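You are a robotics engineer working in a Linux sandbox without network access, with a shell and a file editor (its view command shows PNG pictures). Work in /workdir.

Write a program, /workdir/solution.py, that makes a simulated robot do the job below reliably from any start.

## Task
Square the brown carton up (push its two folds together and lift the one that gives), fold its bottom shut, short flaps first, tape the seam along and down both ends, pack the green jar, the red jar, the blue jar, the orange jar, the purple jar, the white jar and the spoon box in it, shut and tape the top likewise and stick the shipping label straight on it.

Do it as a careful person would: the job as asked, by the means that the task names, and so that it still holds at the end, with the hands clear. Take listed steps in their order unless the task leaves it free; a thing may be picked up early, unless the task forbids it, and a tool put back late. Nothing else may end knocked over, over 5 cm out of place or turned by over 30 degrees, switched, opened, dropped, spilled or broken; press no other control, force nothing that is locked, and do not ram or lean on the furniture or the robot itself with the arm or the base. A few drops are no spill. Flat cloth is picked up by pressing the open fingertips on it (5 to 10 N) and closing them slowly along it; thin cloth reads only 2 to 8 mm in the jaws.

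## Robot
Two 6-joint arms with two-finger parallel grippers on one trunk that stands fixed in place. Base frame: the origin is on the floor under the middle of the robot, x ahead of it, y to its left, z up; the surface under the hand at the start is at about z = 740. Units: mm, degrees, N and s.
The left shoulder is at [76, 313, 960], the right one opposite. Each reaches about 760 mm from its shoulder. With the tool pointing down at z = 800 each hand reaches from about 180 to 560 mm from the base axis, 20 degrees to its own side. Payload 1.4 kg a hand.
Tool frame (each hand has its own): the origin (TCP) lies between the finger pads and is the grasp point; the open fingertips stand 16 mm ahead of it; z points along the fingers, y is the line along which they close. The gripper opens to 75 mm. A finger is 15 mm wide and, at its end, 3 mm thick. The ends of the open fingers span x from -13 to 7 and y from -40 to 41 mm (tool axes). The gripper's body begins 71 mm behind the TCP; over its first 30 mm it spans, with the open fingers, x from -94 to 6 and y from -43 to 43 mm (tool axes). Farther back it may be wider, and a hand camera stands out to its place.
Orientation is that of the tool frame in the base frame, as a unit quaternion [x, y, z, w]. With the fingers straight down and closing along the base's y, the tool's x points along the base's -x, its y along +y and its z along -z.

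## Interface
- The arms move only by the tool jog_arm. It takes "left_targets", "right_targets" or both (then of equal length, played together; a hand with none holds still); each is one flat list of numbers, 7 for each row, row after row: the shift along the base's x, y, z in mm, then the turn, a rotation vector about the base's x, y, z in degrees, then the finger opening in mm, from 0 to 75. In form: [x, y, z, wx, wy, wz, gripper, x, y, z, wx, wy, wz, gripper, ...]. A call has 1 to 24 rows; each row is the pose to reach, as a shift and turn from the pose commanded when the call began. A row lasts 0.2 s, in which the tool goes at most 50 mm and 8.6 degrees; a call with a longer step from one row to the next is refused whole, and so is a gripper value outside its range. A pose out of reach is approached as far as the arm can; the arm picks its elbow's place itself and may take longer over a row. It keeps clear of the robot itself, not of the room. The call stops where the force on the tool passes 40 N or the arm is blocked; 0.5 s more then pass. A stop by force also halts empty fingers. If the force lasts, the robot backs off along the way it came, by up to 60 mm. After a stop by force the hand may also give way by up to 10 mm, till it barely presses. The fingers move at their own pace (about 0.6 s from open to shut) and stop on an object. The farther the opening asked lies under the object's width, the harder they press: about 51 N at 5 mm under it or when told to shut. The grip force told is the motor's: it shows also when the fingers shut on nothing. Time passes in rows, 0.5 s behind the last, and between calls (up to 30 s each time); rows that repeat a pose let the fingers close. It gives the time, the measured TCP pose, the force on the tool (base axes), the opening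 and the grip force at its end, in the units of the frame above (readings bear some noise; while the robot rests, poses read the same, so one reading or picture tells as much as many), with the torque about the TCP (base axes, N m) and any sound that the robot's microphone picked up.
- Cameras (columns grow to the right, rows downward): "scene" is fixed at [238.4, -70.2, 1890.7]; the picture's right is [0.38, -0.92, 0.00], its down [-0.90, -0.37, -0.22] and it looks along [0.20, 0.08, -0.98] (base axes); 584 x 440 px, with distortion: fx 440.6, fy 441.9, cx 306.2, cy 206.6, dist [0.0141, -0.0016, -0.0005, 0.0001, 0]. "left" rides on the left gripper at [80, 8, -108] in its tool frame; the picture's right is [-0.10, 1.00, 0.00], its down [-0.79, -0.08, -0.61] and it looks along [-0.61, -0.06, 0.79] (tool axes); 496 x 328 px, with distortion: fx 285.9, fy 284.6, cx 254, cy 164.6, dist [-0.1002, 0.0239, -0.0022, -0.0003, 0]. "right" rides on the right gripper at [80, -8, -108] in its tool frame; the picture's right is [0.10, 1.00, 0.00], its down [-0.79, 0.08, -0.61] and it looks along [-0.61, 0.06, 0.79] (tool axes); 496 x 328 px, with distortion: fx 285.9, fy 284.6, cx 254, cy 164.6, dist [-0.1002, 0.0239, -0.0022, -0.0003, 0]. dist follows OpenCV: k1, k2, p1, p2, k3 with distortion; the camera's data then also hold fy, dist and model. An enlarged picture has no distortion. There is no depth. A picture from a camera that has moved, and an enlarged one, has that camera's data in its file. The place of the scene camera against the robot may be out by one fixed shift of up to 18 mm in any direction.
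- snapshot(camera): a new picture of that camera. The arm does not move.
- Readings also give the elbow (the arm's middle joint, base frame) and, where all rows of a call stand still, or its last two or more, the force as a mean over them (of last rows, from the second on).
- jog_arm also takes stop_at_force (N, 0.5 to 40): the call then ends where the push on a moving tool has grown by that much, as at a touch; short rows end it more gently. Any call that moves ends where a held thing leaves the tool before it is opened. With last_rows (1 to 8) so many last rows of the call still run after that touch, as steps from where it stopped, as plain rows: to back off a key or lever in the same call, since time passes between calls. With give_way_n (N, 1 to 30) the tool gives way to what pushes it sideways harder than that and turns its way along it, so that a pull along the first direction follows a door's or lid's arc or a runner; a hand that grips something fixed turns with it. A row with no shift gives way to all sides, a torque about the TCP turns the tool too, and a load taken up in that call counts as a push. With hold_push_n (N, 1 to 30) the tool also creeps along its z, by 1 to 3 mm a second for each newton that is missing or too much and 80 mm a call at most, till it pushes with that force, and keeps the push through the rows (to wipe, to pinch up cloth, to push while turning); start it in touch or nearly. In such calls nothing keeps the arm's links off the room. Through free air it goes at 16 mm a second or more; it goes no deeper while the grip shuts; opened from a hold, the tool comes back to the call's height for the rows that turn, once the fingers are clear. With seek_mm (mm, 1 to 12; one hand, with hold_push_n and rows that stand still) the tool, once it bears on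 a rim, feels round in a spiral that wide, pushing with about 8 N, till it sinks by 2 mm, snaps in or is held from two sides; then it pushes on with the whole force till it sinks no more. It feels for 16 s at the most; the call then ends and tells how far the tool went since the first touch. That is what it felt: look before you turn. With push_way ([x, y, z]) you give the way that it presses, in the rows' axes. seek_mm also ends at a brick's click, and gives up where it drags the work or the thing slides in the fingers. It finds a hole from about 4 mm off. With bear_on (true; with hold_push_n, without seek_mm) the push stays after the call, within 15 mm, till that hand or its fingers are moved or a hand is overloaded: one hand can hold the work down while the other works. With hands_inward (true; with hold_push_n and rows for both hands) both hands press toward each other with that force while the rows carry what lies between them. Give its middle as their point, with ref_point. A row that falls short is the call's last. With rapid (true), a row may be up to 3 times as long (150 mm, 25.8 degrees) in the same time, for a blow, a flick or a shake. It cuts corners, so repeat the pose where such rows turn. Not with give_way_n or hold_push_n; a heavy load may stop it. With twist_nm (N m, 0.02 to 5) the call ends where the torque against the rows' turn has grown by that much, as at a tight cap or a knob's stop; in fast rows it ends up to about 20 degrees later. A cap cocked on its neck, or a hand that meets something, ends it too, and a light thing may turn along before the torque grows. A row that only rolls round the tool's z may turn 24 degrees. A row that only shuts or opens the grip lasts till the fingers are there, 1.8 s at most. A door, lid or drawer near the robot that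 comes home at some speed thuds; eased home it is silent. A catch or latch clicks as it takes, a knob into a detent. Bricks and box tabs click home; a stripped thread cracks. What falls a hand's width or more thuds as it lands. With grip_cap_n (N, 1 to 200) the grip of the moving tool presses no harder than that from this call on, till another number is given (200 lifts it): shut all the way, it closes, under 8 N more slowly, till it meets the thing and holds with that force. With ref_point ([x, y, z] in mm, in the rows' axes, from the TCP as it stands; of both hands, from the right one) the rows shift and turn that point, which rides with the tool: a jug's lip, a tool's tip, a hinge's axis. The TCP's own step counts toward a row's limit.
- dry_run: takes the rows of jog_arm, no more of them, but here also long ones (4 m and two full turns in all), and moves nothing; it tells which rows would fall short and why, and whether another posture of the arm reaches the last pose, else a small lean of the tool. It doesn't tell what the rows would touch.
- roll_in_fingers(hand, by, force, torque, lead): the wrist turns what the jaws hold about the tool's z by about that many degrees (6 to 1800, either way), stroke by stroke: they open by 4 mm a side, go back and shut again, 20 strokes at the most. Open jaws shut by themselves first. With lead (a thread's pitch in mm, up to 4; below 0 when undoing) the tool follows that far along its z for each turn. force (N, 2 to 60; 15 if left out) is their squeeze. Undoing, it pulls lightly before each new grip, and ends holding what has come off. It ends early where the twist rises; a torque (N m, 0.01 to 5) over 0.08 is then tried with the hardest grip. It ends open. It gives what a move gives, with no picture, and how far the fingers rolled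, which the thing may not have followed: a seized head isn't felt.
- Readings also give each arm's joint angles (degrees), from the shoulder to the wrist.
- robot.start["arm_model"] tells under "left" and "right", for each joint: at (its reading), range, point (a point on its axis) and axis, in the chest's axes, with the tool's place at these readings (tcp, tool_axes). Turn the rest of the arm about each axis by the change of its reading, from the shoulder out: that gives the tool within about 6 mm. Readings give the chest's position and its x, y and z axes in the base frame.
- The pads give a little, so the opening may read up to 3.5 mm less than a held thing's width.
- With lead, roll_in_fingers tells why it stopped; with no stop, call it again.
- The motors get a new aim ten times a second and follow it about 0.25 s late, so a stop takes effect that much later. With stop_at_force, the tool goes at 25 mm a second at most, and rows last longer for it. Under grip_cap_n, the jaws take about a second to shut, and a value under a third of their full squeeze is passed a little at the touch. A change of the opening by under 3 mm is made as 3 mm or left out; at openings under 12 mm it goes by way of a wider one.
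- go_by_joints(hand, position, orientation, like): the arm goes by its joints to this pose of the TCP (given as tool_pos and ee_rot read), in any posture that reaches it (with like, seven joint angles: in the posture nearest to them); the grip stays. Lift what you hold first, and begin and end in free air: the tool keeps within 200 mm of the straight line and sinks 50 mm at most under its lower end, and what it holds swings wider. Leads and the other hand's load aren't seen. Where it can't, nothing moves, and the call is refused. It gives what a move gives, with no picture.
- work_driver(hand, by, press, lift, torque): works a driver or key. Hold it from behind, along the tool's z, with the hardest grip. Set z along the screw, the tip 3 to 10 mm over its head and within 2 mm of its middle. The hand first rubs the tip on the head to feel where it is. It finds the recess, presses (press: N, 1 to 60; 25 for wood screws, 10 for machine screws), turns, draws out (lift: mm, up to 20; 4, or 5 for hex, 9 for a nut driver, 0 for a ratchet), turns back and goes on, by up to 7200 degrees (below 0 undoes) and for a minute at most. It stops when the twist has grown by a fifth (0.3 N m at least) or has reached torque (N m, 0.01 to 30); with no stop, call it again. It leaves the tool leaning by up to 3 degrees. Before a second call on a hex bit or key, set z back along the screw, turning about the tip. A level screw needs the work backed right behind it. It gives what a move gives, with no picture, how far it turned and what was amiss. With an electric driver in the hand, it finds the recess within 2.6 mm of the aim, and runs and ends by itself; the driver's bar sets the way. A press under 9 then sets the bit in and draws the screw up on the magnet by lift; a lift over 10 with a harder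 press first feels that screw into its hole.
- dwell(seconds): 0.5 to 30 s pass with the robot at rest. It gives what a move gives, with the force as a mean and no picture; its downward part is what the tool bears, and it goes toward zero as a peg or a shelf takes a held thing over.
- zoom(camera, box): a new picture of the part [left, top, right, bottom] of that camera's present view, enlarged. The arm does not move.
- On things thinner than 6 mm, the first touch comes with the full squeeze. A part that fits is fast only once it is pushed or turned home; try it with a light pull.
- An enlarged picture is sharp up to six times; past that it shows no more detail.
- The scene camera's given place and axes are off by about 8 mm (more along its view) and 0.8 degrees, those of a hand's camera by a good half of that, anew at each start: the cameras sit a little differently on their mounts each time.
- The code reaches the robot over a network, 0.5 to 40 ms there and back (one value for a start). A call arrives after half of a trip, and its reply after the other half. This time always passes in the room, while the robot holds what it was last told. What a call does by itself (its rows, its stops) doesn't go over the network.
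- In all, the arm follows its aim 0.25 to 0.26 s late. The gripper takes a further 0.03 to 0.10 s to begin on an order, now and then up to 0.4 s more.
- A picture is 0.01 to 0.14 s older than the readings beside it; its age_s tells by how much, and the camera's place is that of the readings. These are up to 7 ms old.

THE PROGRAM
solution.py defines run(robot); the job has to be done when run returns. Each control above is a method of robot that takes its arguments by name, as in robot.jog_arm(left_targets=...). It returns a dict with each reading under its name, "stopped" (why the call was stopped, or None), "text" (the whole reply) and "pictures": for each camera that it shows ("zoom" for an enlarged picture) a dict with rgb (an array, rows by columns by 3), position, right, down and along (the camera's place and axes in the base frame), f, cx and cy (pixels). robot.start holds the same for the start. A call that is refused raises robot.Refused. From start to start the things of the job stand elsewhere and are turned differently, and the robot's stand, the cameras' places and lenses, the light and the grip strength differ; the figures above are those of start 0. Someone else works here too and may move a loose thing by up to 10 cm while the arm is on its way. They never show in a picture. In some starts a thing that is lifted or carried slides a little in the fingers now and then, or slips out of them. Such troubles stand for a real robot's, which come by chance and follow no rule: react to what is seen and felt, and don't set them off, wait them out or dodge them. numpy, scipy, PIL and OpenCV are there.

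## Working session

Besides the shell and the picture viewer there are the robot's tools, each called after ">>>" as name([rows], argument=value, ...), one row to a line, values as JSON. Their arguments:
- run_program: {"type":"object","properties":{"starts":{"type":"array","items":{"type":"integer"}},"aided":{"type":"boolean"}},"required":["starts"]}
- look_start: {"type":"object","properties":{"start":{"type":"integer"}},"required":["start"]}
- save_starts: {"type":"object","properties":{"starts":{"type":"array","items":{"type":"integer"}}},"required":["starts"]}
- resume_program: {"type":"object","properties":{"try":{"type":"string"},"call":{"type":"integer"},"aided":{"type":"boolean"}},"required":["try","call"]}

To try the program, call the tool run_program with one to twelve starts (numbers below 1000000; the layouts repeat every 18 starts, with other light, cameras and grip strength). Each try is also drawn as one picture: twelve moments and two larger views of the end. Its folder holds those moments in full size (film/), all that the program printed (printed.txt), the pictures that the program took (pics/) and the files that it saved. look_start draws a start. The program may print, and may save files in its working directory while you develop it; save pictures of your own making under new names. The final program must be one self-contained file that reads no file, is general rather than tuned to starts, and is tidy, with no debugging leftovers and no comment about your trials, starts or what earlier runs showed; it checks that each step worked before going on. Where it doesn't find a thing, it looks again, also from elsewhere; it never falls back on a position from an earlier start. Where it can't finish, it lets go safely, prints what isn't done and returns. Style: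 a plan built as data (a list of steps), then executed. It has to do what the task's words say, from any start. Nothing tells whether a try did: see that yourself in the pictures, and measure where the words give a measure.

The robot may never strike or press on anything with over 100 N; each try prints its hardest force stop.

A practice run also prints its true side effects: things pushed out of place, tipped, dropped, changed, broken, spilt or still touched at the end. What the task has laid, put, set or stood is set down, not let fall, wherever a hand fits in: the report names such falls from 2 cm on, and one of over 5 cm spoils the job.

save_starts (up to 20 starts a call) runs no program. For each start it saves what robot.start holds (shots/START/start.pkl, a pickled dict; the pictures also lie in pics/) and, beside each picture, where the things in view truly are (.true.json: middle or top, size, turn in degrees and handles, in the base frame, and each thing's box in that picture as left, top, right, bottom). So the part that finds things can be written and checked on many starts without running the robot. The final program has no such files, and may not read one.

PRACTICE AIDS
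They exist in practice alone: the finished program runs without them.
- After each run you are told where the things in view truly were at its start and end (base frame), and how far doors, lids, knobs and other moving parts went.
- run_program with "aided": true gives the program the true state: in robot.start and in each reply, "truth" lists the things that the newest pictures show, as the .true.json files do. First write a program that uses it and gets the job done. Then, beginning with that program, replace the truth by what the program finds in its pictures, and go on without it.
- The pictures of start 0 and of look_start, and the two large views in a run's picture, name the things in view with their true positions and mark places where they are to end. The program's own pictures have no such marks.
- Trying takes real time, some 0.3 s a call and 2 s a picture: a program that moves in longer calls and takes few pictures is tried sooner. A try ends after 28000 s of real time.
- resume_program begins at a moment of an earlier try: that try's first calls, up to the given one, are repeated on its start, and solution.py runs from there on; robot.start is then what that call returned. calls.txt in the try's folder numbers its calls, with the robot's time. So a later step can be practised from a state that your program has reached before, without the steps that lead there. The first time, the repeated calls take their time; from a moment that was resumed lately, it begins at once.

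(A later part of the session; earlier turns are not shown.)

```bash
cd /workdir; cat src/q_steps.py
```

```text
# ---------------------------------------------------------------------------------------------
# Making room. What a step needs is told by a function that gives its merit in a supposed cell.
# ---------------------------------------------------------------------------------------------

Stand = namedtuple('Stand', 'x y yaw suits enough', defaults=(GOOD - 0.2,))


def make_room(cell, suits):
    """Sets those goods aside that stand in the way of a step."""
    here = suits(cell)
    if here >= FAIR:
        return
    away = movable(cell)
    wanted = min(FAIR, suits(cell.supposed(away)) - 0.3)
    expect(np.isfinite(wanted), 'there is no room for the hands', NoRoom)
    if here >= wanted:
        return
    for name in away[::-1]:
        if suits(cell.supposed(set(away) - {name})) >= wanted:
            away.remove(name)

    def harmless(pose):
        then, before = cell.supposed(away), cell.supposed(['carton'])
        after = before.supposed()
        for supposed in (then, after):
            supposed.set_thing(name, pose)
        return (all(reach_merit(after, other) >= min(1.5, reach_merit(before, other)) for other in loose(cell))
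                and suits(then) >= wanted)

    while away:
        name = away.pop()
        find_item(cell, name)
        move_item(cell, name, harmless)


def box_spots(cell, stand, tipping):
    """Free poses for the box, tipped by this angle, and their costs, which grow away from the wished stand."""
    attitude = rot(X, tipping) @ rot(Z, -heading(cell.box)) @ shift(-place(cell.box)) @ cell.box
    outline = carried(attitude, box_outline(extent(cell.upper), extent(cell.lower)))
    c = choices(x=range(300, 541, 20), y=range(-160, 161, 20), yaw=stand.yaw + np.arange(-24, 25, 8))
    spots = on_table(c.x, c.y, c.yaw)[:, 0] @ shift(0, 0, -outline[:, 2].min())
    balls = carried(spots, outline[::2])
    room = gap(balls, cell.solids('table', 'carton'))
    walls = carried(spots @ attitude, box_outline(LONG_WALL / 2, LONG_WALL / 2))
    overhang = np.maximum(0, 8 - cell.inside_table(walls).min(-1))
    costs = (norm(vec(c.x - stand.x, c.y - stand.y, 4 * (c.yaw - stand.yaw)))[:, 0] / 400
             + np.maximum(0, 0.6 - room / 80) + overhang / 40)
    usable = (room > 12) & (overhang < 40)
    return spots[usable] @ attitude, costs[usable]


def move_merit(cell, stand, spot):
    score = stand.suits(cell.supposed(box=spot))
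    return weakest(score, plan_carry(cell, spot)[0]) if np.isfinite(score) else score


def best_spot(cell, stand, tipping, suits):
    """The best pose found for the box; the longer the search, the less it asks for."""
    plans = []
    for spot, cost in itertools.islice(varied(*box_spots(cell, stand, tipping)), tries):
        plans.append((suits(spot) - cost / 2, spot))
        if top(plans)[0] > GOOD - len(plans) / 20:
            break
    return top(plans)


def plan_stand(cell, stand, tipping=0):
    return best_spot(cell, stand, tipping, partial(move_merit, cell, stand))


def by_way_of(cell, stand):
    """A stand half way to a good one, for a box that cannot be carried there in one go."""
    goal = best(best_spot(cell, stand, 0, lambda spot: stand.suits(cell.supposed(box=spot))))
    middle = blend(cell.box, goal, 0.5)
    return Stand(*place(middle)[:2], heading(middle), lambda then: plan_carry(then, goal)[0])


def move_box(cell, stand, to_beat, tipping=0, clearing=True):
    """Carries the box to a stand, unless no move has more merit than `to_beat`; `clearing` lets it move goods aside."""
    score, spot = top([(to_beat, None), plan_stand(cell, stand, tipping)])
    if score < FAIR and clearing and loose(cell):
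        better, spot = top([(score + 0.4, spot), plan_stand(cell.supposed(movable(cell)), stand, tipping)])
        if better > score + 0.4:
            make_room(cell, lambda then: move_merit(then, stand, spot))
    print('stand', round(to_beat, 2), round(score, 2))  #dbg
    if spot is None:
        return False
    carry(cell, spot)
    meant = cell.box
    find_box(cell)
    expect(cell.box[2, :3] @ meant[2, :3] > 0.5, 'the carton did not tip over as it should')
    return True


def stand_box(cell, stand):
    """Has the box stand where a step can be done."""
    for enough in (stand.enough, stand.enough, 0.3, 0.3, 0):
        here = stand.suits(cell)
        if here > min(enough, stand.enough):
            return
        if not move_box(cell, stand, weakest(here, 2.2) + 0.1):
            if np.isfinite(here):
                return
            half_way = by_way_of(cell.supposed(movable(cell)), stand)
            expect(move_box(cell, half_way, -np.inf), 'there is no room for the carton', NoRoom)


def tipping_merit(cell):
    """The merit of tipping the box over where it stands."""
    spots, costs = box_spots(cell, Stand(*place(cell.box)[:2], 90, None), 90)
    return plan_carry(cell, spots[costs.argmin()])[0] if len(spots) else -np.inf


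def bottom_merit(cell):
    then = cell.supposed(upper=folded(cell, OVERFOLD_SHORT))
    return weakest(plan_flaps(cell, OVERFOLD_SHORT)[0], plan_flaps(then, SHUT_LONG)[0])


def item_merit(cell, name):
    return top((put.merit, None) for _, put in packing_ways(cell, name))[0]


def packing_merit(cell):
    """The merit of packing where the box stands; for the spoon box it can still be slid elsewhere."""
    spread = cell.supposed(upper=folded(cell, SPREAD_SHORT))
    score = weakest(*(item_merit(spread, name) for name in ITEMS[1::2]), max(0.7, item_merit(spread, SPOON_BOX)))
    if np.isfinite(score):
        score += min([0] + [max(-1.2, reach_merit(spread, name) - 2) for name in loose(cell)])
        score = weakest(score, plan_flaps(cell, SPREAD_SHORT)[0], plan_flaps(spread, RAISE_SHORT)[0])
    return score


ANYWHERE = Stand(400, 0, 90, lambda cell: 2)
FOR_TIPPING = Stand(400, 0, 90, tipping_merit)
FOR_FOLDING = Stand(400, -10, 98, bottom_merit, 0.8)
FOR_SHUTTING = Stand(410, -30, 110, lambda cell: plan_flaps(cell, SHUT_LONG)[0], 0.6)
FOR_TAPING = Stand(430, -70, 146, lambda cell: plan_tape(cell)[0])
FOR_PACKING = Stand(400, 0, 98, packing_merit, 0.7)
FOR_SPREADING = Stand(400, 0, 98, lambda cell: plan_flaps(cell, SPREAD_SHORT)[0], 0.3)
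FOR_RAISING = Stand(400, 0, 98, lambda cell: plan_flaps(cell, RAISE_SHORT)[0], 0.3)
FOR_TUCKING = Stand(410, -30, 110, lambda cell: plan_tuck(cell)[0])
FOR_LABELLING = Stand(420, -20, 110, lambda cell: plan_label(cell)[0])


# ---------------------------------------------------------------------------------------------
# The steps. Each ends with a look that shows whether it worked, and can be taken up again.
# ---------------------------------------------------------------------------------------------

def squaring_merit(cell, gun=None):
    """The merit of squaring the carton; with the gun lying at this pose and the goods left out, if one is given."""
    if gun is not None:
        cell = cell.supposed(loose(cell))
        cell.set_thing(GUN, gun)
    return plan_square(cell)[0]


def square(cell):
    find_sleeve(cell)
    if cell.opened < 80:
        if squaring_merit(cell, cell.poses[GUN]) < min(FAIR, squaring_merit(cell.supposed([GUN, *ITEMS])) - 0.3):
            find_gun(cell)
            park_gun(cell, partial(squaring_merit, cell))
        make_room(cell, squaring_merit)
        square_up(cell)
        find_sleeve(cell)
    expect(cell.opened > 80, 'the carton is not square')
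    cell.set_box(cell.sleeve @ LYING)


def turn_up(cell, bottom, stand):
    """Tips the box over, away from the robot, until its bottom or its top is up."""
    while cell.box[2, 2] < 0.5 or cell.bottom_up != bottom:
        goal = stand if cell.box[2, 2] < 0.5 else FOR_TIPPING
        if not move_box(cell, goal, FAIR, 90, clearing=False):
            stand_box(cell, FOR_TIPPING)
            expect(move_box(cell, goal, FAIR, 90, clearing=False) or move_box(cell, ANYWHERE, -np.inf, 90),
                   'there is no room to tip the carton')


def lag(cell, fold):
    """By how many degrees the flaps stand short of where a fold should leave them."""
    return max(fold.face * (fold.rest - cell.upper[side]) for side in fold.pair)


def fold_flaps(cell, fold, stand, slack=15):
    if lag(cell, fold) > slack:
        stand_box(cell, stand)
        push_flaps(cell, fold)
        find_box(cell)
    expect(lag(cell, fold) <= slack, 'the flaps did not go as far as they should')


def long_flaps_open(cell):
    return max(cell.upper[side] for side in LONG_FLAPS) < 28


def fold_bottom(cell):
    if long_flaps_open(cell):
        fold_flaps(cell, OVERFOLD_SHORT, FOR_FOLDING, 7)
    fold_flaps(cell, SHUT_LONG, FOR_SHUTTING)


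def tape_seam(cell):
    if cell.bottom_up not in cell.taped:
        stand_box(cell, FOR_TAPING)
        find_gun(cell)
        if gun_access(cell, cell.poses[GUN], TAPE_GRASP) < 0.3:
            park_gun(cell)
        take_gun(cell, TAPE_GRASP)
        tape(cell)
        lay_gun(cell, cell.poses[GUN])
        cell.go_home('right')
        find_box(cell)
    if not tape_shows(cell):
        cell.taped.remove(cell.bottom_up)
        cell.or_else = [cell.supposed(upper=folded(cell, SHUT_LONG))]
        raise Trouble('the tape does not lie on the seam')


def shade_merit(cell):
    """The merit of the room between the goods and what the spread flaps will cover."""
    shade = block(cell.box, (-LONG / 2 - 62, -SHORT / 2, -100), (LONG / 2 + 62, SHORT / 2, 100))
    return min([2] + [0.8 + gap(carried(cell.poses[name], item_balls(name)), [shade]) / 25 for name in loose(cell)])


def spread_top(cell):
    if lag(cell, SPREAD_SHORT) > 15:
        stand_box(cell, FOR_PACKING)
        with suppress(NoRoom):
            make_room(cell, shade_merit)
    fold_flaps(cell, SPREAD_SHORT, FOR_SPREADING)


def pack(cell, name):
    """Packs one item. If the box stands badly and its spread flaps leave no hold, they are raised to move it."""
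    make_room(cell, lambda then: reach_merit(then.supposed(['carton']), name))
    try:
        stand_box(cell, FOR_PACKING._replace(suits=lambda then: min(item_merit(then, name), reach_merit(then, name))))
    except NoRoom:
        fold_flaps(cell, RAISE_SHORT, FOR_RAISING)
        spread_top(cell)
    find_item(cell, name)
    if norm(place(cell.poses[name] - packed_pose(cell, name))) > 30:
        pack_item(cell, name)
        find_box(cell)
        expect(shows_packed(cell, name), f'the {name} does not show in the carton')
    cell.packed[name] = planned_seat(name)
    del cell.things[name]
    follow_packed(cell)
    pack_rep(cell)  #dbg


def fold_top(cell):
    if long_flaps_open(cell):
        stand_box(cell, FOR_TUCKING)
        tuck_flaps(cell)
        find_box(cell)
    expect(lag(cell, TUCK_SHORT) < 30 and not long_flaps_open(cell), 'the short flaps are not under a long one')
    fold_flaps(cell, SHUT_LONG, FOR_SHUTTING)


def label_box(cell):
    if cell.arms['right'].load.name != LABEL and not label_shows(cell, *label_goals(cell.box)):
        stand_box(cell, FOR_LABELLING)
        find_label(cell)
        expect(label_shows(cell, cell.poses[FEEDER]), 'there is no label on the feeder')
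        take_label(cell)
    if cell.arms['right'].load.name == LABEL:
        stick_label(cell)
        find_box(cell)
    expect(label_shows(cell, *label_goals(cell.box)), 'the label does not show on the lid')


def return_gun(cell):
    stand_box(cell, ANYWHERE._replace(suits=lambda then: 1 + gun_access(then, cell.gun_home, TURN_GRASP)))
    find_gun(cell)
    take_gun(cell, TURN_GRASP)
    lay_gun(cell, cell.gun_home)
    find_gun(cell)
    expect(norm(place(cell.poses[GUN] - cell.gun_home)) < 20, 'the tape gun is not back in its place')
```

```bash
cd /workdir; cat src/r_plan.py; wc -l src/*.py
```

```text
# ---------------------------------------------------------------------------------------------
# The plan, and carrying it out
# ---------------------------------------------------------------------------------------------

Step = namedtuple('Step', 'name action arguments', defaults=((),))
PLAN = [
    Step('measure the arms against the carton and the board', calibrate),
    Step('find the things on the table', survey),
    Step('feel the height of the table', feel_table),
    Step('square the carton up', square),
    Step('stand it bottom up', turn_up, (True, FOR_FOLDING)),
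    Step('fold the bottom shut', fold_bottom),
    Step('tape the bottom', tape_seam),
    Step('turn it right side up', turn_up, (False, FOR_PACKING)),
    Step('spread the short top flaps', spread_top),
    *(Step(f'pack the {name}', pack, (name,)) for name in ITEMS),
    Step('raise the short top flaps', fold_flaps, (RAISE_SHORT, FOR_RAISING)),
    Step('fold the top shut', fold_top),
    Step('tape the top', tape_seam),
    Step('stick the label on', label_box),
    Step('put the tape gun back', return_gun),
]
TRIES = 6


def let_go(cell, keep=None):
    """After trouble: sets down what the hands hold, except the thing `keep`, and takes them out of the way."""
    for arm in cell.arms.values():
        arm.aim, arm.force, arm.contact = arm.pose, np.zeros(3), TIP * Z
    for hand, arm in cell.arms.items():
        opening = arm.opening if arm.load.name else max(arm.opening, 8)
        with suppress(Trouble):
            cell.move(speed=12, **{hand: [Aim(None, opening), Aim(shift(0, 0, 30) @ arm.aim @ shift(0, 0, -15))]})
    for hand in sorted(HANDS, key=lambda hand: bool(cell.arms[hand].load.name)):
        if cell.arms[hand].load.name not in (None, keep):
            put_back(cell, hand)
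        cell.go_home(hand)


def start_over(cell):
    """After trouble: frees the hands, and looks again at the box and at the goods that were near them."""
    spots = np.array([place(arm.pose) for arm in cell.arms.values()])
    let_go(cell, keep=LABEL)
    if cell.box is not None:
        find_box(cell)
    for name in loose(cell):
        if norm(place(cell.poses[name]) - spots).min() < 150 and 'unknown' not in cell.things:
            with suppress(Trouble):
                find_item(cell, name)


def attempt(cell, step):
    """Tries a step several times, and tells whether it worked."""
    for number in range(TRIES):
        try:
            if number:
                start_over(cell)
            step.action(cell, *step.arguments)
            return True
        except Exception as trouble:
            print(f'{step.name}: {trouble}')
            cell.troubled()  #dbg
    return False


def run(robot):
    cell = Cell(robot)
    for number, step in enumerate(PLAN):
        if not attempt(cell, step):
            attempt(cell, Step('let go', let_go))
            print('Not done:', '; '.join(step.name for step in PLAN[number:]))
            return
    print('The carton is packed, taped and labelled.')
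   196 src/a_geometry.py
   132 src/b_arm.py
   400 src/c_motion.py
    65 src/d_carton.py
   199 src/e_sight.py
   130 src/f_calibrate.py
   387 src/g_find.py
   180 src/h_survey.py
    54 src/l_handle.py
   445 src/m_fold.py
   234 src/n_tape.py
   243 src/o_pack.py
   116 src/p_label.py
   282 src/q_steps.py
    73 src/r_plan.py
  3136 total
```

```bash
cd /workdir; cat src/m_fold.py
```

```text
# ---------------------------------------------------------------------------------------------
# Squaring, turning and folding the carton
# ---------------------------------------------------------------------------------------------

# Stages of squaring: opening angle, squeezing force, slide to the right, lift of the left fold.
SQUEEZE = ((2, 0, 0, 0), (2, 19, 0, 0), (8, 19, 0, 0), (16, 19, 0, 0), (30, 19, 0, 0), (30, 13, 0, 0), (40, 9, 0, 4),
           (50, 7, 0, 14), (60, 5.5, 0, 26), (70, 4.5, 60, 28), (80, 4, 130, 28), (92, 3.5, 130, 12),
           (104, 3, 130, 0))
# Stages of drawing the flat sleeve forward: room from the folds, height, share of the way, squeezing force.
DRAWING = ((6, 0, 0, 0), (-1.5, 0, 0, 0), (0, 0, 0, 11), (0, 6, 0, 11), (0, 6, 1, 11), (0, 0, 1, 11), (0, 0, 1, 0))
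TOO_LOW, TOO_HIGH = 1, -1
CAGE, NEARLY_FLAT = 34, 15
PRESS_SPOTS = (-100, -85, -70, -57, -33, -17, 0, 17, 33, 57, 70, 85, 100)


def inset(x):
    """How far the edge of the flat sleeve stands back at this place: the flaps are narrower."""
    return CARD * (np.abs(x) > LONG_WALL / 2)


def cage_point(angle, lean):
    """Where the lower fingertip goes: on the fold at first, later with the corner between the jaws."""
    share = np.clip((angle - 30) / 40, 0, 1)
    rise = 0.7 + share * (CARD - CAGE * sin(lean) - 0.7)
    steep = np.maximum(angle, 70)
    return right_fold(angle) + vec(0, -share * (CARD + rise * cos(steep)) / sin(steep), rise)


Squaring = namedtuple('Squaring', 'pull left left_contact right over rest')
CAGE_CONTACT = vec(-3, -CAGE / 2, TIP)


def way_out(cell):
    """The shift that a flat sleeve needs so as not to open under the robot's trunk, and the cost of what is in its way."""
    under = TRUNK_FRONT - cell.points('carton')[:, 0].min()
    if under < 0 or cell.opened > NEARLY_FLAT:
        return 0 * X, 0
    pull = (under + 14) * X
    rim = vec(HALF_FLAT, np.linspace(-LONG / 2 - SHORT, LONG / 2, 25), FLAT_HEIGHT, 0)
    room = gap(carried(shift(np.linspace(0 * X, pull, 4)) @ cell.sleeve, rim), cell.solids('table', 'carton')).min()
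    return pull, max(0, 12 - room) / 5


def plan_square(cell):
    """Ways for both hands to open the sleeve from where it stands and to over-fold it."""
    (angle, _, slide, lift), (pull, crowding) = np.array([SQUEEZE[0], *SQUEEZE], float).T, way_out(cell)
    base, angle = shift(pull) @ cell.sleeve, np.maximum(angle, cell.opened)
    slide = slide * np.clip(at(inv(cell.flat), place(base))[1] / slide[-1] + 1, 0, 1)
    bases = base @ shift(0, -slide - LONG / 2, 0) @ rot(X, atan2(lift, LONG)) @ shift(0, LONG / 2, 0)
    bases[0], rest, early = cell.sleeve, base @ shift(0, -slide[-1], 0), np.clip((60 - angle) / 30, 0, 1)

    c = choices(x=PRESS_SPOTS, lean=(24, 30), late=(36, 48), out=(0, 14), spin=(0, 25, 50))
    lean = c.lean + (c.late - c.lean) * np.clip((angle - 55) / 35, 0, 1)
    attitude = rot(X, -lean) @ rot(Y, -c.out) @ rot(Z, c.spin) @ DOWN
    tip_corners = vec(np.array([-5, -5, 6, 6]), np.array([-3, 3, -3, 3]), TIP)
    tips = along(attitude[:, :1], tip_corners)
    lead = np.exp(-tips[..., 1:2]) / np.exp(-tips[..., 1:2]).sum(1, keepdims=True)
    contact = (lead * tip_corners).sum(1, keepdims=True)
    height = np.maximum(2.8, 0.7 + along(attitude[:, :1], contact)[..., 2] - tips[..., 2].min(1, keepdims=True))
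    lefts = shift(at(bases, vec(c.x, LONG / 2 - inset(c.x) * early, height)) - place(base)) @ base
    lefts = cell.options('left', lefts @ attitude @ shift(-contact), 0, np.abs(c.x + 10) / 150 + (height - 2.8) / 3,
                         without=['carton'], touched=sleeve_solids(bases, angle))
    if not lefts:
        return -np.inf, None
    left, left_x = lefts[0], c.x[lefts[0].number, 0]

    c = choices(x=PRESS_SPOTS, lean=(16, 22), out=(0, 8, 16))
    attitude = rot(X, c.lean) @ rot(Y, -c.out) @ DOWN @ shift(-CAGE_CONTACT)
    rights = bases @ shift(cage_point(angle, c.lean) + vec(c.x, inset(c.x) * early, 0)) @ attitude
    overs = rest @ shift(cage_point(vec(100, 112, 120, 128, OVERFOLD), c.lean) + vec(c.x, 0, 0)) @ attitude
    joint, free = cell.room('right', rights, CAGE, without=['carton'])
    joint = np.minimum(joint, joint_room(cell.arms['right'].joints_for(overs)).min(-1))
    cost = np.abs(c.x - left_x) / 150 + np.abs(c.x + 10) / 300 + c.out / 100 + inset(c.x) / 5
    score, n = top(zip(merit(joint, free) - cost.ravel(), itertools.count()))
    return (weakest(left.merit, score) - crowding,
            Squaring(pull, left.way[1:], contact[left.number, 0], rights[n, 1:], overs[n], rest))


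def tip_heights(squeezes):
    """How far to raise the two fingertips after these failed squeezes: too high slips, too low tilts the sleeve."""
    steps = np.where(np.diff(squeezes, prepend=squeezes[:1]), 0.7, 1.4)
    return (0, -0.5, 0, 1.5)[len(squeezes) % 4], np.clip(steps @ squeezes, -4, 4)


def square_up(cell):
    """Opens the flat sleeve, carries it clear of the goods and over-folds it so that it stays square."""
    left, right, ways = cell.arms['left'], cell.arms['right'], best(plan_square(cell))
    left.contact, right.contact = ways.left_contact, CAGE_CONTACT
    across = unit(at(ways.left, left.contact) - at(ways.right, right.contact))
    base, line, flat = shift(ways.pull) @ cell.sleeve, across * np.array(SQUEEZE)[:, 1:2], cell.opened < NEARLY_FLAT

    def stand(away, up=(0, 0), drawn=1, force=0):
        back, out = (drawn - 1) * ways.pull, along(base, away * Y)
        return {'left': Aim(shift(back + out + up[0] * Z) @ ways.left[0], 0, -force * across[0]),
                'right': Aim(shift(back - out + up[1] * Z) @ ways.right[0], CAGE, force * across[0])}

    def squeeze(*stages, up=(0, 0)):
        cell.move(speed=14, hold=1,
                  left=[Aim(shift(up[0] * Z) @ ways.left[k], 0, -line[k]) for k in stages],
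                  right=[Aim(shift(up[1] * Z) @ ways.right[k], CAGE, line[k]) for k in stages])
        cell.st(f'squeezed{stages}'); cell.ang()  #dbg
        return norm(at(left.pose, left.contact) - at(right.pose, right.contact))

    for hand, aim in stand(6 if flat else 20, (70, 70), drawn=0).items():
        cell.travel(hand, aim.pose, aim.opening)
    expect_unmoved(cell)
    if ways.pull.any():
        for away, up, drawn, force in DRAWING:
            cell.move(speed=14, hold=1, **stand(away, (up, up), drawn, force))
            cell.st('drawn'); cell.snap('scene'); cell.ang()  #dbg
        cell.set_sleeve(base, cell.opened)
    for _ in range(4):
        up = tip_heights(cell.squeezes)
        print('tips', up)  #dbg
        cell.move(speed=18, hold=1, **stand(6 if flat else 20, up))
        cell.move(hold=1, **stand(-1.5, up))
        if not flat:
            break
        if 'FAKE' in globals(): break  #dbg
        length = squeeze(1, up=up)
        shrunk = length - squeeze(2, 3, 4, 5, up=up) if norm(right.push()) > 5 else 0
        slipped = norm(right.push()) <= 5
        print('shrunk', round(shrunk, 1))  #dbg
        if shrunk > 3 and not slipped:
            break
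        cell.squeezes.append(TOO_HIGH if slipped else TOO_LOW)
        expect(not slipped, 'a fingertip slipped over the fold')
        squeeze(3, 2, 1, 0, up=up)
    else:
        raise Trouble('the sleeve did not open')
    cell.set_sleeve(base, 30)
    squeeze(6, 7, 8)
    expect(norm(right.push()) > 2.3, 'the sleeve fell shut again')
    squeeze(9, 10)
    squeeze(11, 12)
    cell.set_sleeve(ways.rest, 90)
    cell.move(hold=1, right=Aim(None, CAGE, line[-1] - 5 * Z))
    cell.press('right', -Z, 7, most=5)
    cell.st('held'); cell.ang()  #dbg
    cell.move(left=[Aim(shift(along(base, step)) @ ways.left[-1]) for step in ((0, 25, 30), (0, 100, 130))])
    cell.move(speed=14, right=[Aim(pose, CAGE, -4 * Z) for pose in ways.over[1:]])
    cell.press('right', -Z, 7)
    cell.call('dwell', seconds=4)
    cell.st('over'); cell.ang()  #dbg
    cell.move(speed=14, right=[Aim(shift(0, 0, 3) @ pose) for pose in (*ways.over[-2::-1], ways.right[-2])]
              + [Aim(shift(along(base, (0, -25, 45))) @ ways.right[-2])])
    left.contact = right.contact = TIP * Z
    cell.st('released'); cell.zoom_at(place(ways.rest), 400); cell.ang()  #dbg
    cell.go_home(*HANDS)
    cell.snap('scene'); cell.ang()  #dbg


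def tipping_angle(start, goal):
    return wrap(atan2(*goal[2, 1:3]) - atan2(*start[2, 1:3]))


def turning_angle(start, goal):
    return wrap(heading(goal) - heading(start))


def hug_force(cell):
    return 12 if cell.packed else 11


def sinking(cell, boxes):
    """How far the box would reach into the table at these poses."""
    return TABLE - carried(boxes, box_outline(extent(cell.upper), extent(cell.lower)))[..., 2].min(-1)


def slides(cell):
    """A packed box is too heavy to lift, and spread flaps leave no hold high enough on it."""
    return bool(cell.packed) or min(cell.upper) < -25


def carry_way(cell, goal):
    """The poses of a carried box, and of the frame in which the hands pinch it.

    They pinch it where it will hang the right way up. A box that is tipped over may swing ahead between
    the fingertips, so they turn less than it should.
    """
    tipping, up, shares = tipping_angle(cell.box, goal), goal[2, :3], np.linspace(0, 1, 5)
    rim = 5 if slides(cell) else 27 if (cell.upper if up[2] > 0 else cell.lower)[0] > 20 else 34
    pinch = shift(up * vec(0, 45, rim) + abs(up[1]) * (extent(cell.upper) - extent(cell.lower)) / 7 * Z)
    landing = place(goal) + np.cross(Z, along(goal, X)) * tipping / 7.5
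    flight = (shift(np.linspace(place(cell.box), landing, 5)) @ rot(Z, shares * turning_angle(cell.box, goal))
              @ shift(-place(cell.box)) @ cell.box @ rot(X, shares * tipping))
    swung = flight @ pinch @ rot(X, tipping * shares * vec(-0.15, 0, 0.25)[:, None]) @ inv(pinch)
    flight = shift(0, 0, sinking(cell, swung).max(0) + (0 if slides(cell) else 18 - abs(tipping) / 12)) @ flight
    boxes = np.array([cell.box, *flight, goal])
    return boxes, boxes @ pinch @ rot(X, -0.15 * tipping * np.r_[0, shares, 1])


def hug_options(cell, hand, side, boxes, pinches):
    """Ways for the edge of a hand's shut fingertips to press on this wall all along a carry.

    A sleeve that is open at both ends folds flat easily, so they press off the middle, the way that opens it.
    """
    c = choices(spin=range(0, 360, 10), tilt=(-56, -46, -32, 32, 46, 56))
    aside = 6 * (max(*cell.upper, *cell.lower) < 30) * (-1) ** (1 + side + cell.bottom_up)
    grasp = (shift((SHORT if side in LONG_FLAPS else LONG) / 2 + CARD, aside, 0) @ rot(Y, -90) @ rot(Z, c.spin)
             @ rot(X, c.tilt) @ shift(-1, -3 * np.sign(c.tilt), -TIP))
    arm, walls, off = cell.arms[hand], pinches @ rot(Z, 90 * side), shift(18, 0, 0)
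    joints = arm.joints_for(walls[::2] @ grasp)
    strained = joint_room(joints + arm.lead(joints, -hug_force(cell) * along(walls[::2], X))).min(-1)
    return cell.options(hand, np.array([walls[0] @ off, *walls, walls[-1] @ off]) @ grasp, 0,
                        np.where(strained > -2, np.maximum(0, 3 - strained) / 5, np.inf), without=['carton'],
                        touched=box_solids(np.array([boxes[0], *boxes, boxes[-1]]), cell.upper, cell.lower))


def plan_carry(cell, goal):
    """The merit of a carry, and the box's way with each hand's wall and grip.

    The hands take the end walls or, if the box stays upright, the long ones; a sliding box also off the middle.
    """
    boxes, pinches = carry_way(cell, goal)
    swept = carried(boxes, box_outline(extent(cell.upper), extent(cell.lower)))
    room, plans = gap(swept, cell.solids('table', 'carton')), []
    if (room[2:] < min(8, room[0] - 2)).any():
        return -np.inf, None
    upright = min(cell.box[2, 2], goal[2, 2]) > 0.5
    cost = max(0, 1 - room[2:].min() / 25) + abs(turning_angle(cell.box, goal) * tipping_angle(cell.box, goal)) / 9000
    for offset, pair in itertools.product((0, -45, 45)[:3 if slides(cell) else 1], (SHORT_FLAPS, LONG_FLAPS)[:1 + upright]):
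        sides, spots = sides_by_hand(boxes[3], pair), pinches @ shift(along(rot(Z, 90 * pair[0]), offset * Y))
        right = hug_options(cell, 'right', sides['right'], boxes, spots)
        score, grips = cell.pair(right and hug_options(cell, 'left', sides['left'], boxes, spots), right)
        plans.append((score - cost - abs(offset) / 200, (boxes, sides, grips)))
        if score > GOOD:
            break
    return top(plans)


def carry(cell, goal):
    """Takes the box between the fingertips of both hands to another pose on the table."""
    way, sides, grips = best(plan_carry(cell, goal))
    print('carry', I(place(goal)), I(heading(goal)), sides, [grips[h].merit.round(2) for h in HANDS])  #dbg
    for hand in HANDS:
        cell.travel(hand, grips[hand].way[0], 0)
    expect_unmoved(cell)
    cell.or_else = [cell.supposed(box=goal)]
    aims = {hand: [Aim(pose, 0, -hug_force(cell) * along(box @ rot(Z, 90 * sides[hand]), X))
                   for pose, box in zip(grips[hand].way[1:], way)] for hand in HANDS}
    cell.move(speed=12, **{hand: [Aim(aims[hand][0].pose), aims[hand][0]] for hand in HANDS})
    cell.move(speed=18, hold=1, **{hand: aims[hand][1:-1] for hand in HANDS})
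    cell.st('carried'); cell.snap('scene'); cell.ang()  #dbg
    cell.move(speed=10, hold=1, **{hand: aims[hand][-1] for hand in HANDS})
    cell.st('carried'); cell.snap('scene'); cell.ang()  #dbg
    cell.move(speed=15, **{hand: [Aim(pose) for pose in grips[hand].way[-2:]] for hand in HANDS})
    tipping = tipping_angle(cell.box, goal)
    mishaps = goal @ rot(X, (-tipping, tipping)) if abs(tipping) > 45 else []
    or_else = [cell.supposed(box=shift(0, 0, sinking(cell, pose)) @ pose) for pose in mishaps]
    cell.set_box(goal)
    cell.or_else = or_else
    cell.go_home(*HANDS)


def flap_ways(box, side, angles, offset=0, face=1, opening=0, radius=48, stances=None):
    """Ways for a fingertip to push one flap through these angles, and their costs; each begins off the flap.

    It pushes on the outer face (`face` 1) or the inner one (-1). Open fingers straddle the wall.
    """
    flaps = rot(X, -np.array([angles[0], *angles], float))
    c = stances or choices(spin=range(0, 360, 180 if opening else 30), lean=range(-30, 46, 15),
                           tilt=range(-45, 46, 15), yaw=(0,))
    finger = vec(1, np.where(c.spin < 180, 1, -1), 1)
    edges = finger * (FINGER_EDGES + opening / 2 * Y)
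    edges = edges if opening else np.concatenate([edges, edges * vec(1, -1, 1)], 1)
    skin = -CARD * (face > 0)
    poses = (shift(at(flaps, vec(offset, skin, radius))) @ rot(Z, c.yaw) @ rot(X, face * c.lean) @ rot(Y, c.tilt)
             @ rot(Z, c.spin) @ DOWN @ shift(-finger * vec(1, opening / 2, TIP)))
    local = at((inv(flaps) @ poses)[:, :, None], edges[:, None])
    sunk = np.where(local[..., 2] < FLAP, face * (local[..., 1] - skin), 0).max(-1)
    off = 16 * (np.arange(len(flaps)) == 0)[:, None]
    back = (sunk[..., None] + off) * along(flaps, Y) + off * sin(max(0, -face * angles[0])) * Y
    cost = norm(vec(c.lean, c.tilt, c.yaw)).ravel() / 300 + sunk.max(-1) / 60
    return hinge(box, side) @ shift(-face * back) @ poses, cost


def flap_options(cell, hand, poses, opening, cost, moving, own):
    """The feasible ones of such ways, with the flaps `moving` by them, the hand's `own` among these."""
    solids = box_solids(cell.box, [moving.get(side, angle) for side, angle in enumerate(cell.upper)])[:8]
    return cell.options(hand, poses, opening, cost, without=['carton'], pushed=[solids[side] for side in own],
                        touched=[solid for side, solid in enumerate(solids) if side not in own])


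def sides_by_hand(box, sides):
    """Which of two opposite flaps each hand takes."""
    left_first = place(hinge(box, sides[0]))[1] > place(hinge(box, sides[1]))[1]
    return dict(zip(HANDS, sides if left_first else sides[::-1]))


Fold = namedtuple('Fold', 'pair angles rest face opening radius')
OVERFOLD_SHORT = Fold(SHORT_FLAPS, (15, 30, 50, 70, 90, 110, 130, 145, 160), 88, 1, 62, 46)
SHUT_LONG = Fold(LONG_FLAPS, (8, 16, 25, 38, 52, 64, 77, 90), 49, 1, 0, 62)
SPREAD_SHORT = Fold(SHORT_FLAPS, (-15, -35, -55, -75, -95), -50, -1, 0, 55)
RAISE_SHORT = Fold(SHORT_FLAPS, (-35, -15, 5, 22, 40), 4, 1, 0, 55)
TUCK_SHORT = Fold(SHORT_FLAPS, (15, 40, 65, 85, 96), 90, 1, 0, 55)


def fold_angles(cell, fold):
    """The angles of a fold, beginning where the flap stands that has the longer way."""
    behind = fold.face * min(fold.face * cell.upper[side] for side in fold.pair)
    return np.r_[behind, fold.face * np.maximum(fold.face * np.array(fold.angles), fold.face * behind + 2)]


def folded(cell, fold):
    """How the upper flaps should stand after a fold."""
    return [fold.rest if side in fold.pair else angle for side, angle in enumerate(cell.upper)]


def fold_parts(cell, fold):
    """Each hand's side and its part in a fold.

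    Uneven short flaps would push the box away, so the hand at the one that is ahead only backs its wall up.
    """
    angles = fold_angles(cell, fold)
    return {hand: (side, Fold([], 0 * angles, 0, 1, 0, -15) if fold is OVERFOLD_SHORT and cell.upper[side] > angles[0] + 10
                   else fold._replace(pair=[side], angles=angles))
            for hand, side in sides_by_hand(cell.box, fold.pair).items()}


def plan_flaps(cell, fold):
    """Ways for both hands to push two opposite flaps at once, in line with each other."""
    parts, plans = fold_parts(cell, fold), []
    moving = {side: np.r_[part.angles[0], part.angles] for side, part in parts.values() if part.pair}
    for offset in (0, -35, 35):
        options = {}
        for hand, (side, part) in parts.items():
            poses, cost = flap_ways(cell.box, side, part.angles, offset if side < 2 else -offset,
                                    part.face, part.opening, part.radius)
            options[hand] = flap_options(cell, hand, poses, part.opening, cost, moving, part.pair)
        score, ways = cell.pair(**options)
        plans.append((score - abs(offset) / 300, ways))
        if score > GOOD:
            break
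    return top(plans)


def flap_aims(cell, side, poses, angles):
    """The aims that take a flap through these angles; a crease resists evenly once it yields."""
    angles, rest, crease = np.array(angles, float), cell.upper[side], hinge(cell.box, side)
    radius = norm(at(inv(crease) @ poses[-1], TIP * Z)[1:])
    way = np.sign(angles[-1] - angles[0])
    bent = way * np.clip(way * (angles - rest) / (13 + abs(rest) / 2), 0, 1)
    pushes = CREASE_TORQUE * (LONG if side in LONG_FLAPS else SHORT) / radius * bent
    pushes[-1] += 4 * (side in LONG_FLAPS)
    normals = along(crease @ rot(X, -angles), Y)
    return [Aim(pose, None, push * normal) for pose, push, normal in zip(poses, pushes, normals)]


def push_flaps(cell, fold):
    """Both hands push two opposite flaps and let them spring back.

    A long flap that is well ahead of the other goes first and is held down, to keep the box in place.
    """
    parts, ways, angles = fold_parts(cell, fold), best(plan_flaps(cell, fold)), fold_angles(cell, fold)
    print('flaps', [ways[h].merit.round(2) for h in HANDS])  #dbg
    for hand in HANDS:
        cell.travel(hand, ways[hand].way[0], ways[hand].opening[0])
    expect_unmoved(cell)
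    cell.ang('before')  #dbg
    cell.or_else = [cell.supposed(upper=folded(cell, fold._replace(pair=pair)))
                    for pair in ((), fold.pair[:1], fold.pair[1:], fold.pair)]
    aims = {hand: flap_aims(cell, side, ways[hand].way[1:], part.angles) for hand, (side, part) in parts.items()}
    for hand, (side, _) in parts.items():
        if fold is SHUT_LONG and cell.upper[side] > angles[0] + 30:
            cell.move(speed=14, **{hand: [*aims.pop(hand), Aim(None, None, -10 * Z)]})
            cell.st('anchor'); cell.snap('scene'); cell.ang()  #dbg
    cell.move(speed=12, hold=6, **aims)
    cell.st('pushed'); cell.snap('scene'); cell.ang()  #dbg
    back = 1 + np.flatnonzero(fold.face * (angles - fold.rest) > -15)[::-1]
    cell.move(speed=14, **{hand: [*map(Aim, ways[hand].way[back]), Aim(shift(0, 0, 60) @ ways[hand].way[back[-1]])]
                           for hand in HANDS})
    for _, part in parts.values():
        cell.set_box(upper=folded(cell, part))
    cell.go_home(*HANDS)


# One hand can hold both short flaps: its fingertips on the far one, the roots of its fingers on the
# near one. Stages of getting there: way from the near crease, height, and the hand's lean.
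BRIDGING, BRIDGE_SPAN = ((110, 3, 30), (160, 3, 30), (162, -6, 42)), 118
TRAPPED = 6


def plan_tuck(cell):
    """Ways for one hand to bridge the short flaps, and for the other to help and then fold a long flap."""
    sides, plans = sides_by_hand(cell.box, SHORT_FLAPS), []
    angles, shutting = fold_angles(cell, TUCK_SHORT), fold_angles(cell, SHUT_LONG)
    folding = np.r_[angles[0], angles, [97] * len(BRIDGING)]
    way, height, lean = np.array(BRIDGING, float).T
    for hand, long in itertools.product(HANDS, LONG_FLAPS):
        helper, crease = OTHER[hand], hinge(cell.box, sides[hand])
        toward = np.sign(at(inv(crease), place(hinge(cell.box, long)))[0])
        c = choices(spin=(270,), lean=lean[:1], tilt=(0,), yaw=toward * np.array((-4, 0, 6, 12)))
        offset = -25 * toward - BRIDGE_SPAN * sin(c.yaw)
        poses, cost = flap_ways(cell.box, sides[hand], angles, offset, radius=55, stances=c)
        bridge = (crease @ shift(offset, way, CARD + height) @ rot(Z, c.yaw) @ rot(X, lean) @ rot(Z, c.spin)
                  @ DOWN @ shift(5, 0, -TIP))
        moving = {side: folding for side in SHORT_FLAPS}
        bridges = flap_options(cell, hand, np.concatenate([poses, bridge], 1), 0, cost, moving, SHORT_FLAPS)
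        poses, cost = flap_ways(cell.box, sides[helper], angles, -32 * toward, radius=45)
        holds = flap_options(cell, helper, poses[:, np.minimum(range(len(folding)), len(angles))], 0, cost,
                             moving, [sides[helper]])
        score, ways = cell.pair(**{hand: bridges, helper: holds})
        if ways:
            moving = {0: 90, 2: 90, long: np.r_[shutting[0], shutting]}
            poses, cost = flap_ways(cell.box, long, shutting, radius=64)
            still = cell.arms[hand].balls(ways[hand].way[-1], 0)
            apart = arms_apart(arm_balls(helper, poses[:, :TRAPPED + 1:2], 0), still).min(-1)
            cost = cost + np.where(apart > 4, np.maximum(0, 1 - apart / 25), np.inf)
            plans += [(weakest(score, push.merit), (hand, long, ways, push))
                      for push in flap_options(cell, helper, poses, 0, cost, moving, [long])[:1]]
    return top(plans)


def tuck_flaps(cell):
    """Folds the short flaps over the goods and traps them under one long flap."""
    bridger, long, ways, push = best(plan_tuck(cell))
    helper, angles = OTHER[bridger], fold_angles(cell, TUCK_SHORT)
    print('tuck', bridger, long, [w.merit.round(2) for w in (*ways.values(), push)])  #dbg
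    for hand in HANDS:
        cell.travel(hand, ways[hand].way[0], 0)
    expect_unmoved(cell)
    cell.or_else = [cell.supposed(), cell.supposed(upper=folded(cell, TUCK_SHORT._replace(rest=50)))]
    cell.move(speed=12, hold=1, **{hand: flap_aims(cell, side, ways[hand].way[1:], angles)
                                   for hand, side in sides_by_hand(cell.box, SHORT_FLAPS).items()})
    cell.st(); cell.snap('scene'); cell.ang()  #dbg
    cell.move(speed=12, hold=1, **{bridger: [Aim(pose, 0, -force * Z)
                                            for pose, force in zip(ways[bridger].way[-3:], (1, 1, 5))]})
    cell.st(); cell.snap('scene'); cell.ang()  #dbg
    cell.set_box(upper=folded(cell, TUCK_SHORT))
    cell.move(speed=14, **{helper: [Aim(None), Aim(shift(0, 0, 50) @ ways[helper].way[-1])]})
    cell.travel(helper, push.way[0])
    cell.st(); cell.snap('scene'); cell.ang()  #dbg
    aims = flap_aims(cell, long, push.way[1:], fold_angles(cell, SHUT_LONG))
    cell.move(speed=10, hold=1, **{helper: aims[:TRAPPED]})
    cell.st(); cell.snap('scene'); cell.ang()  #dbg
    cell.move(speed=14, **{bridger: [Aim(None), Aim(shift(0, 0, 100) @ ways[bridger].way[-1])]})
    cell.go_home(bridger)
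    cell.move(speed=10, hold=6, **{helper: aims[TRAPPED:]})
    cell.st(); cell.snap('scene'); cell.ang()  #dbg
    cell.move(speed=14, **{helper: [*map(Aim, push.way[:TRAPPED - 2:-1]), Aim(shift(0, 0, 60) @ push.way[TRAPPED])]})
    cell.set_box(upper=folded(cell, SHUT_LONG._replace(pair=[long])))
    cell.go_home(helper)
```

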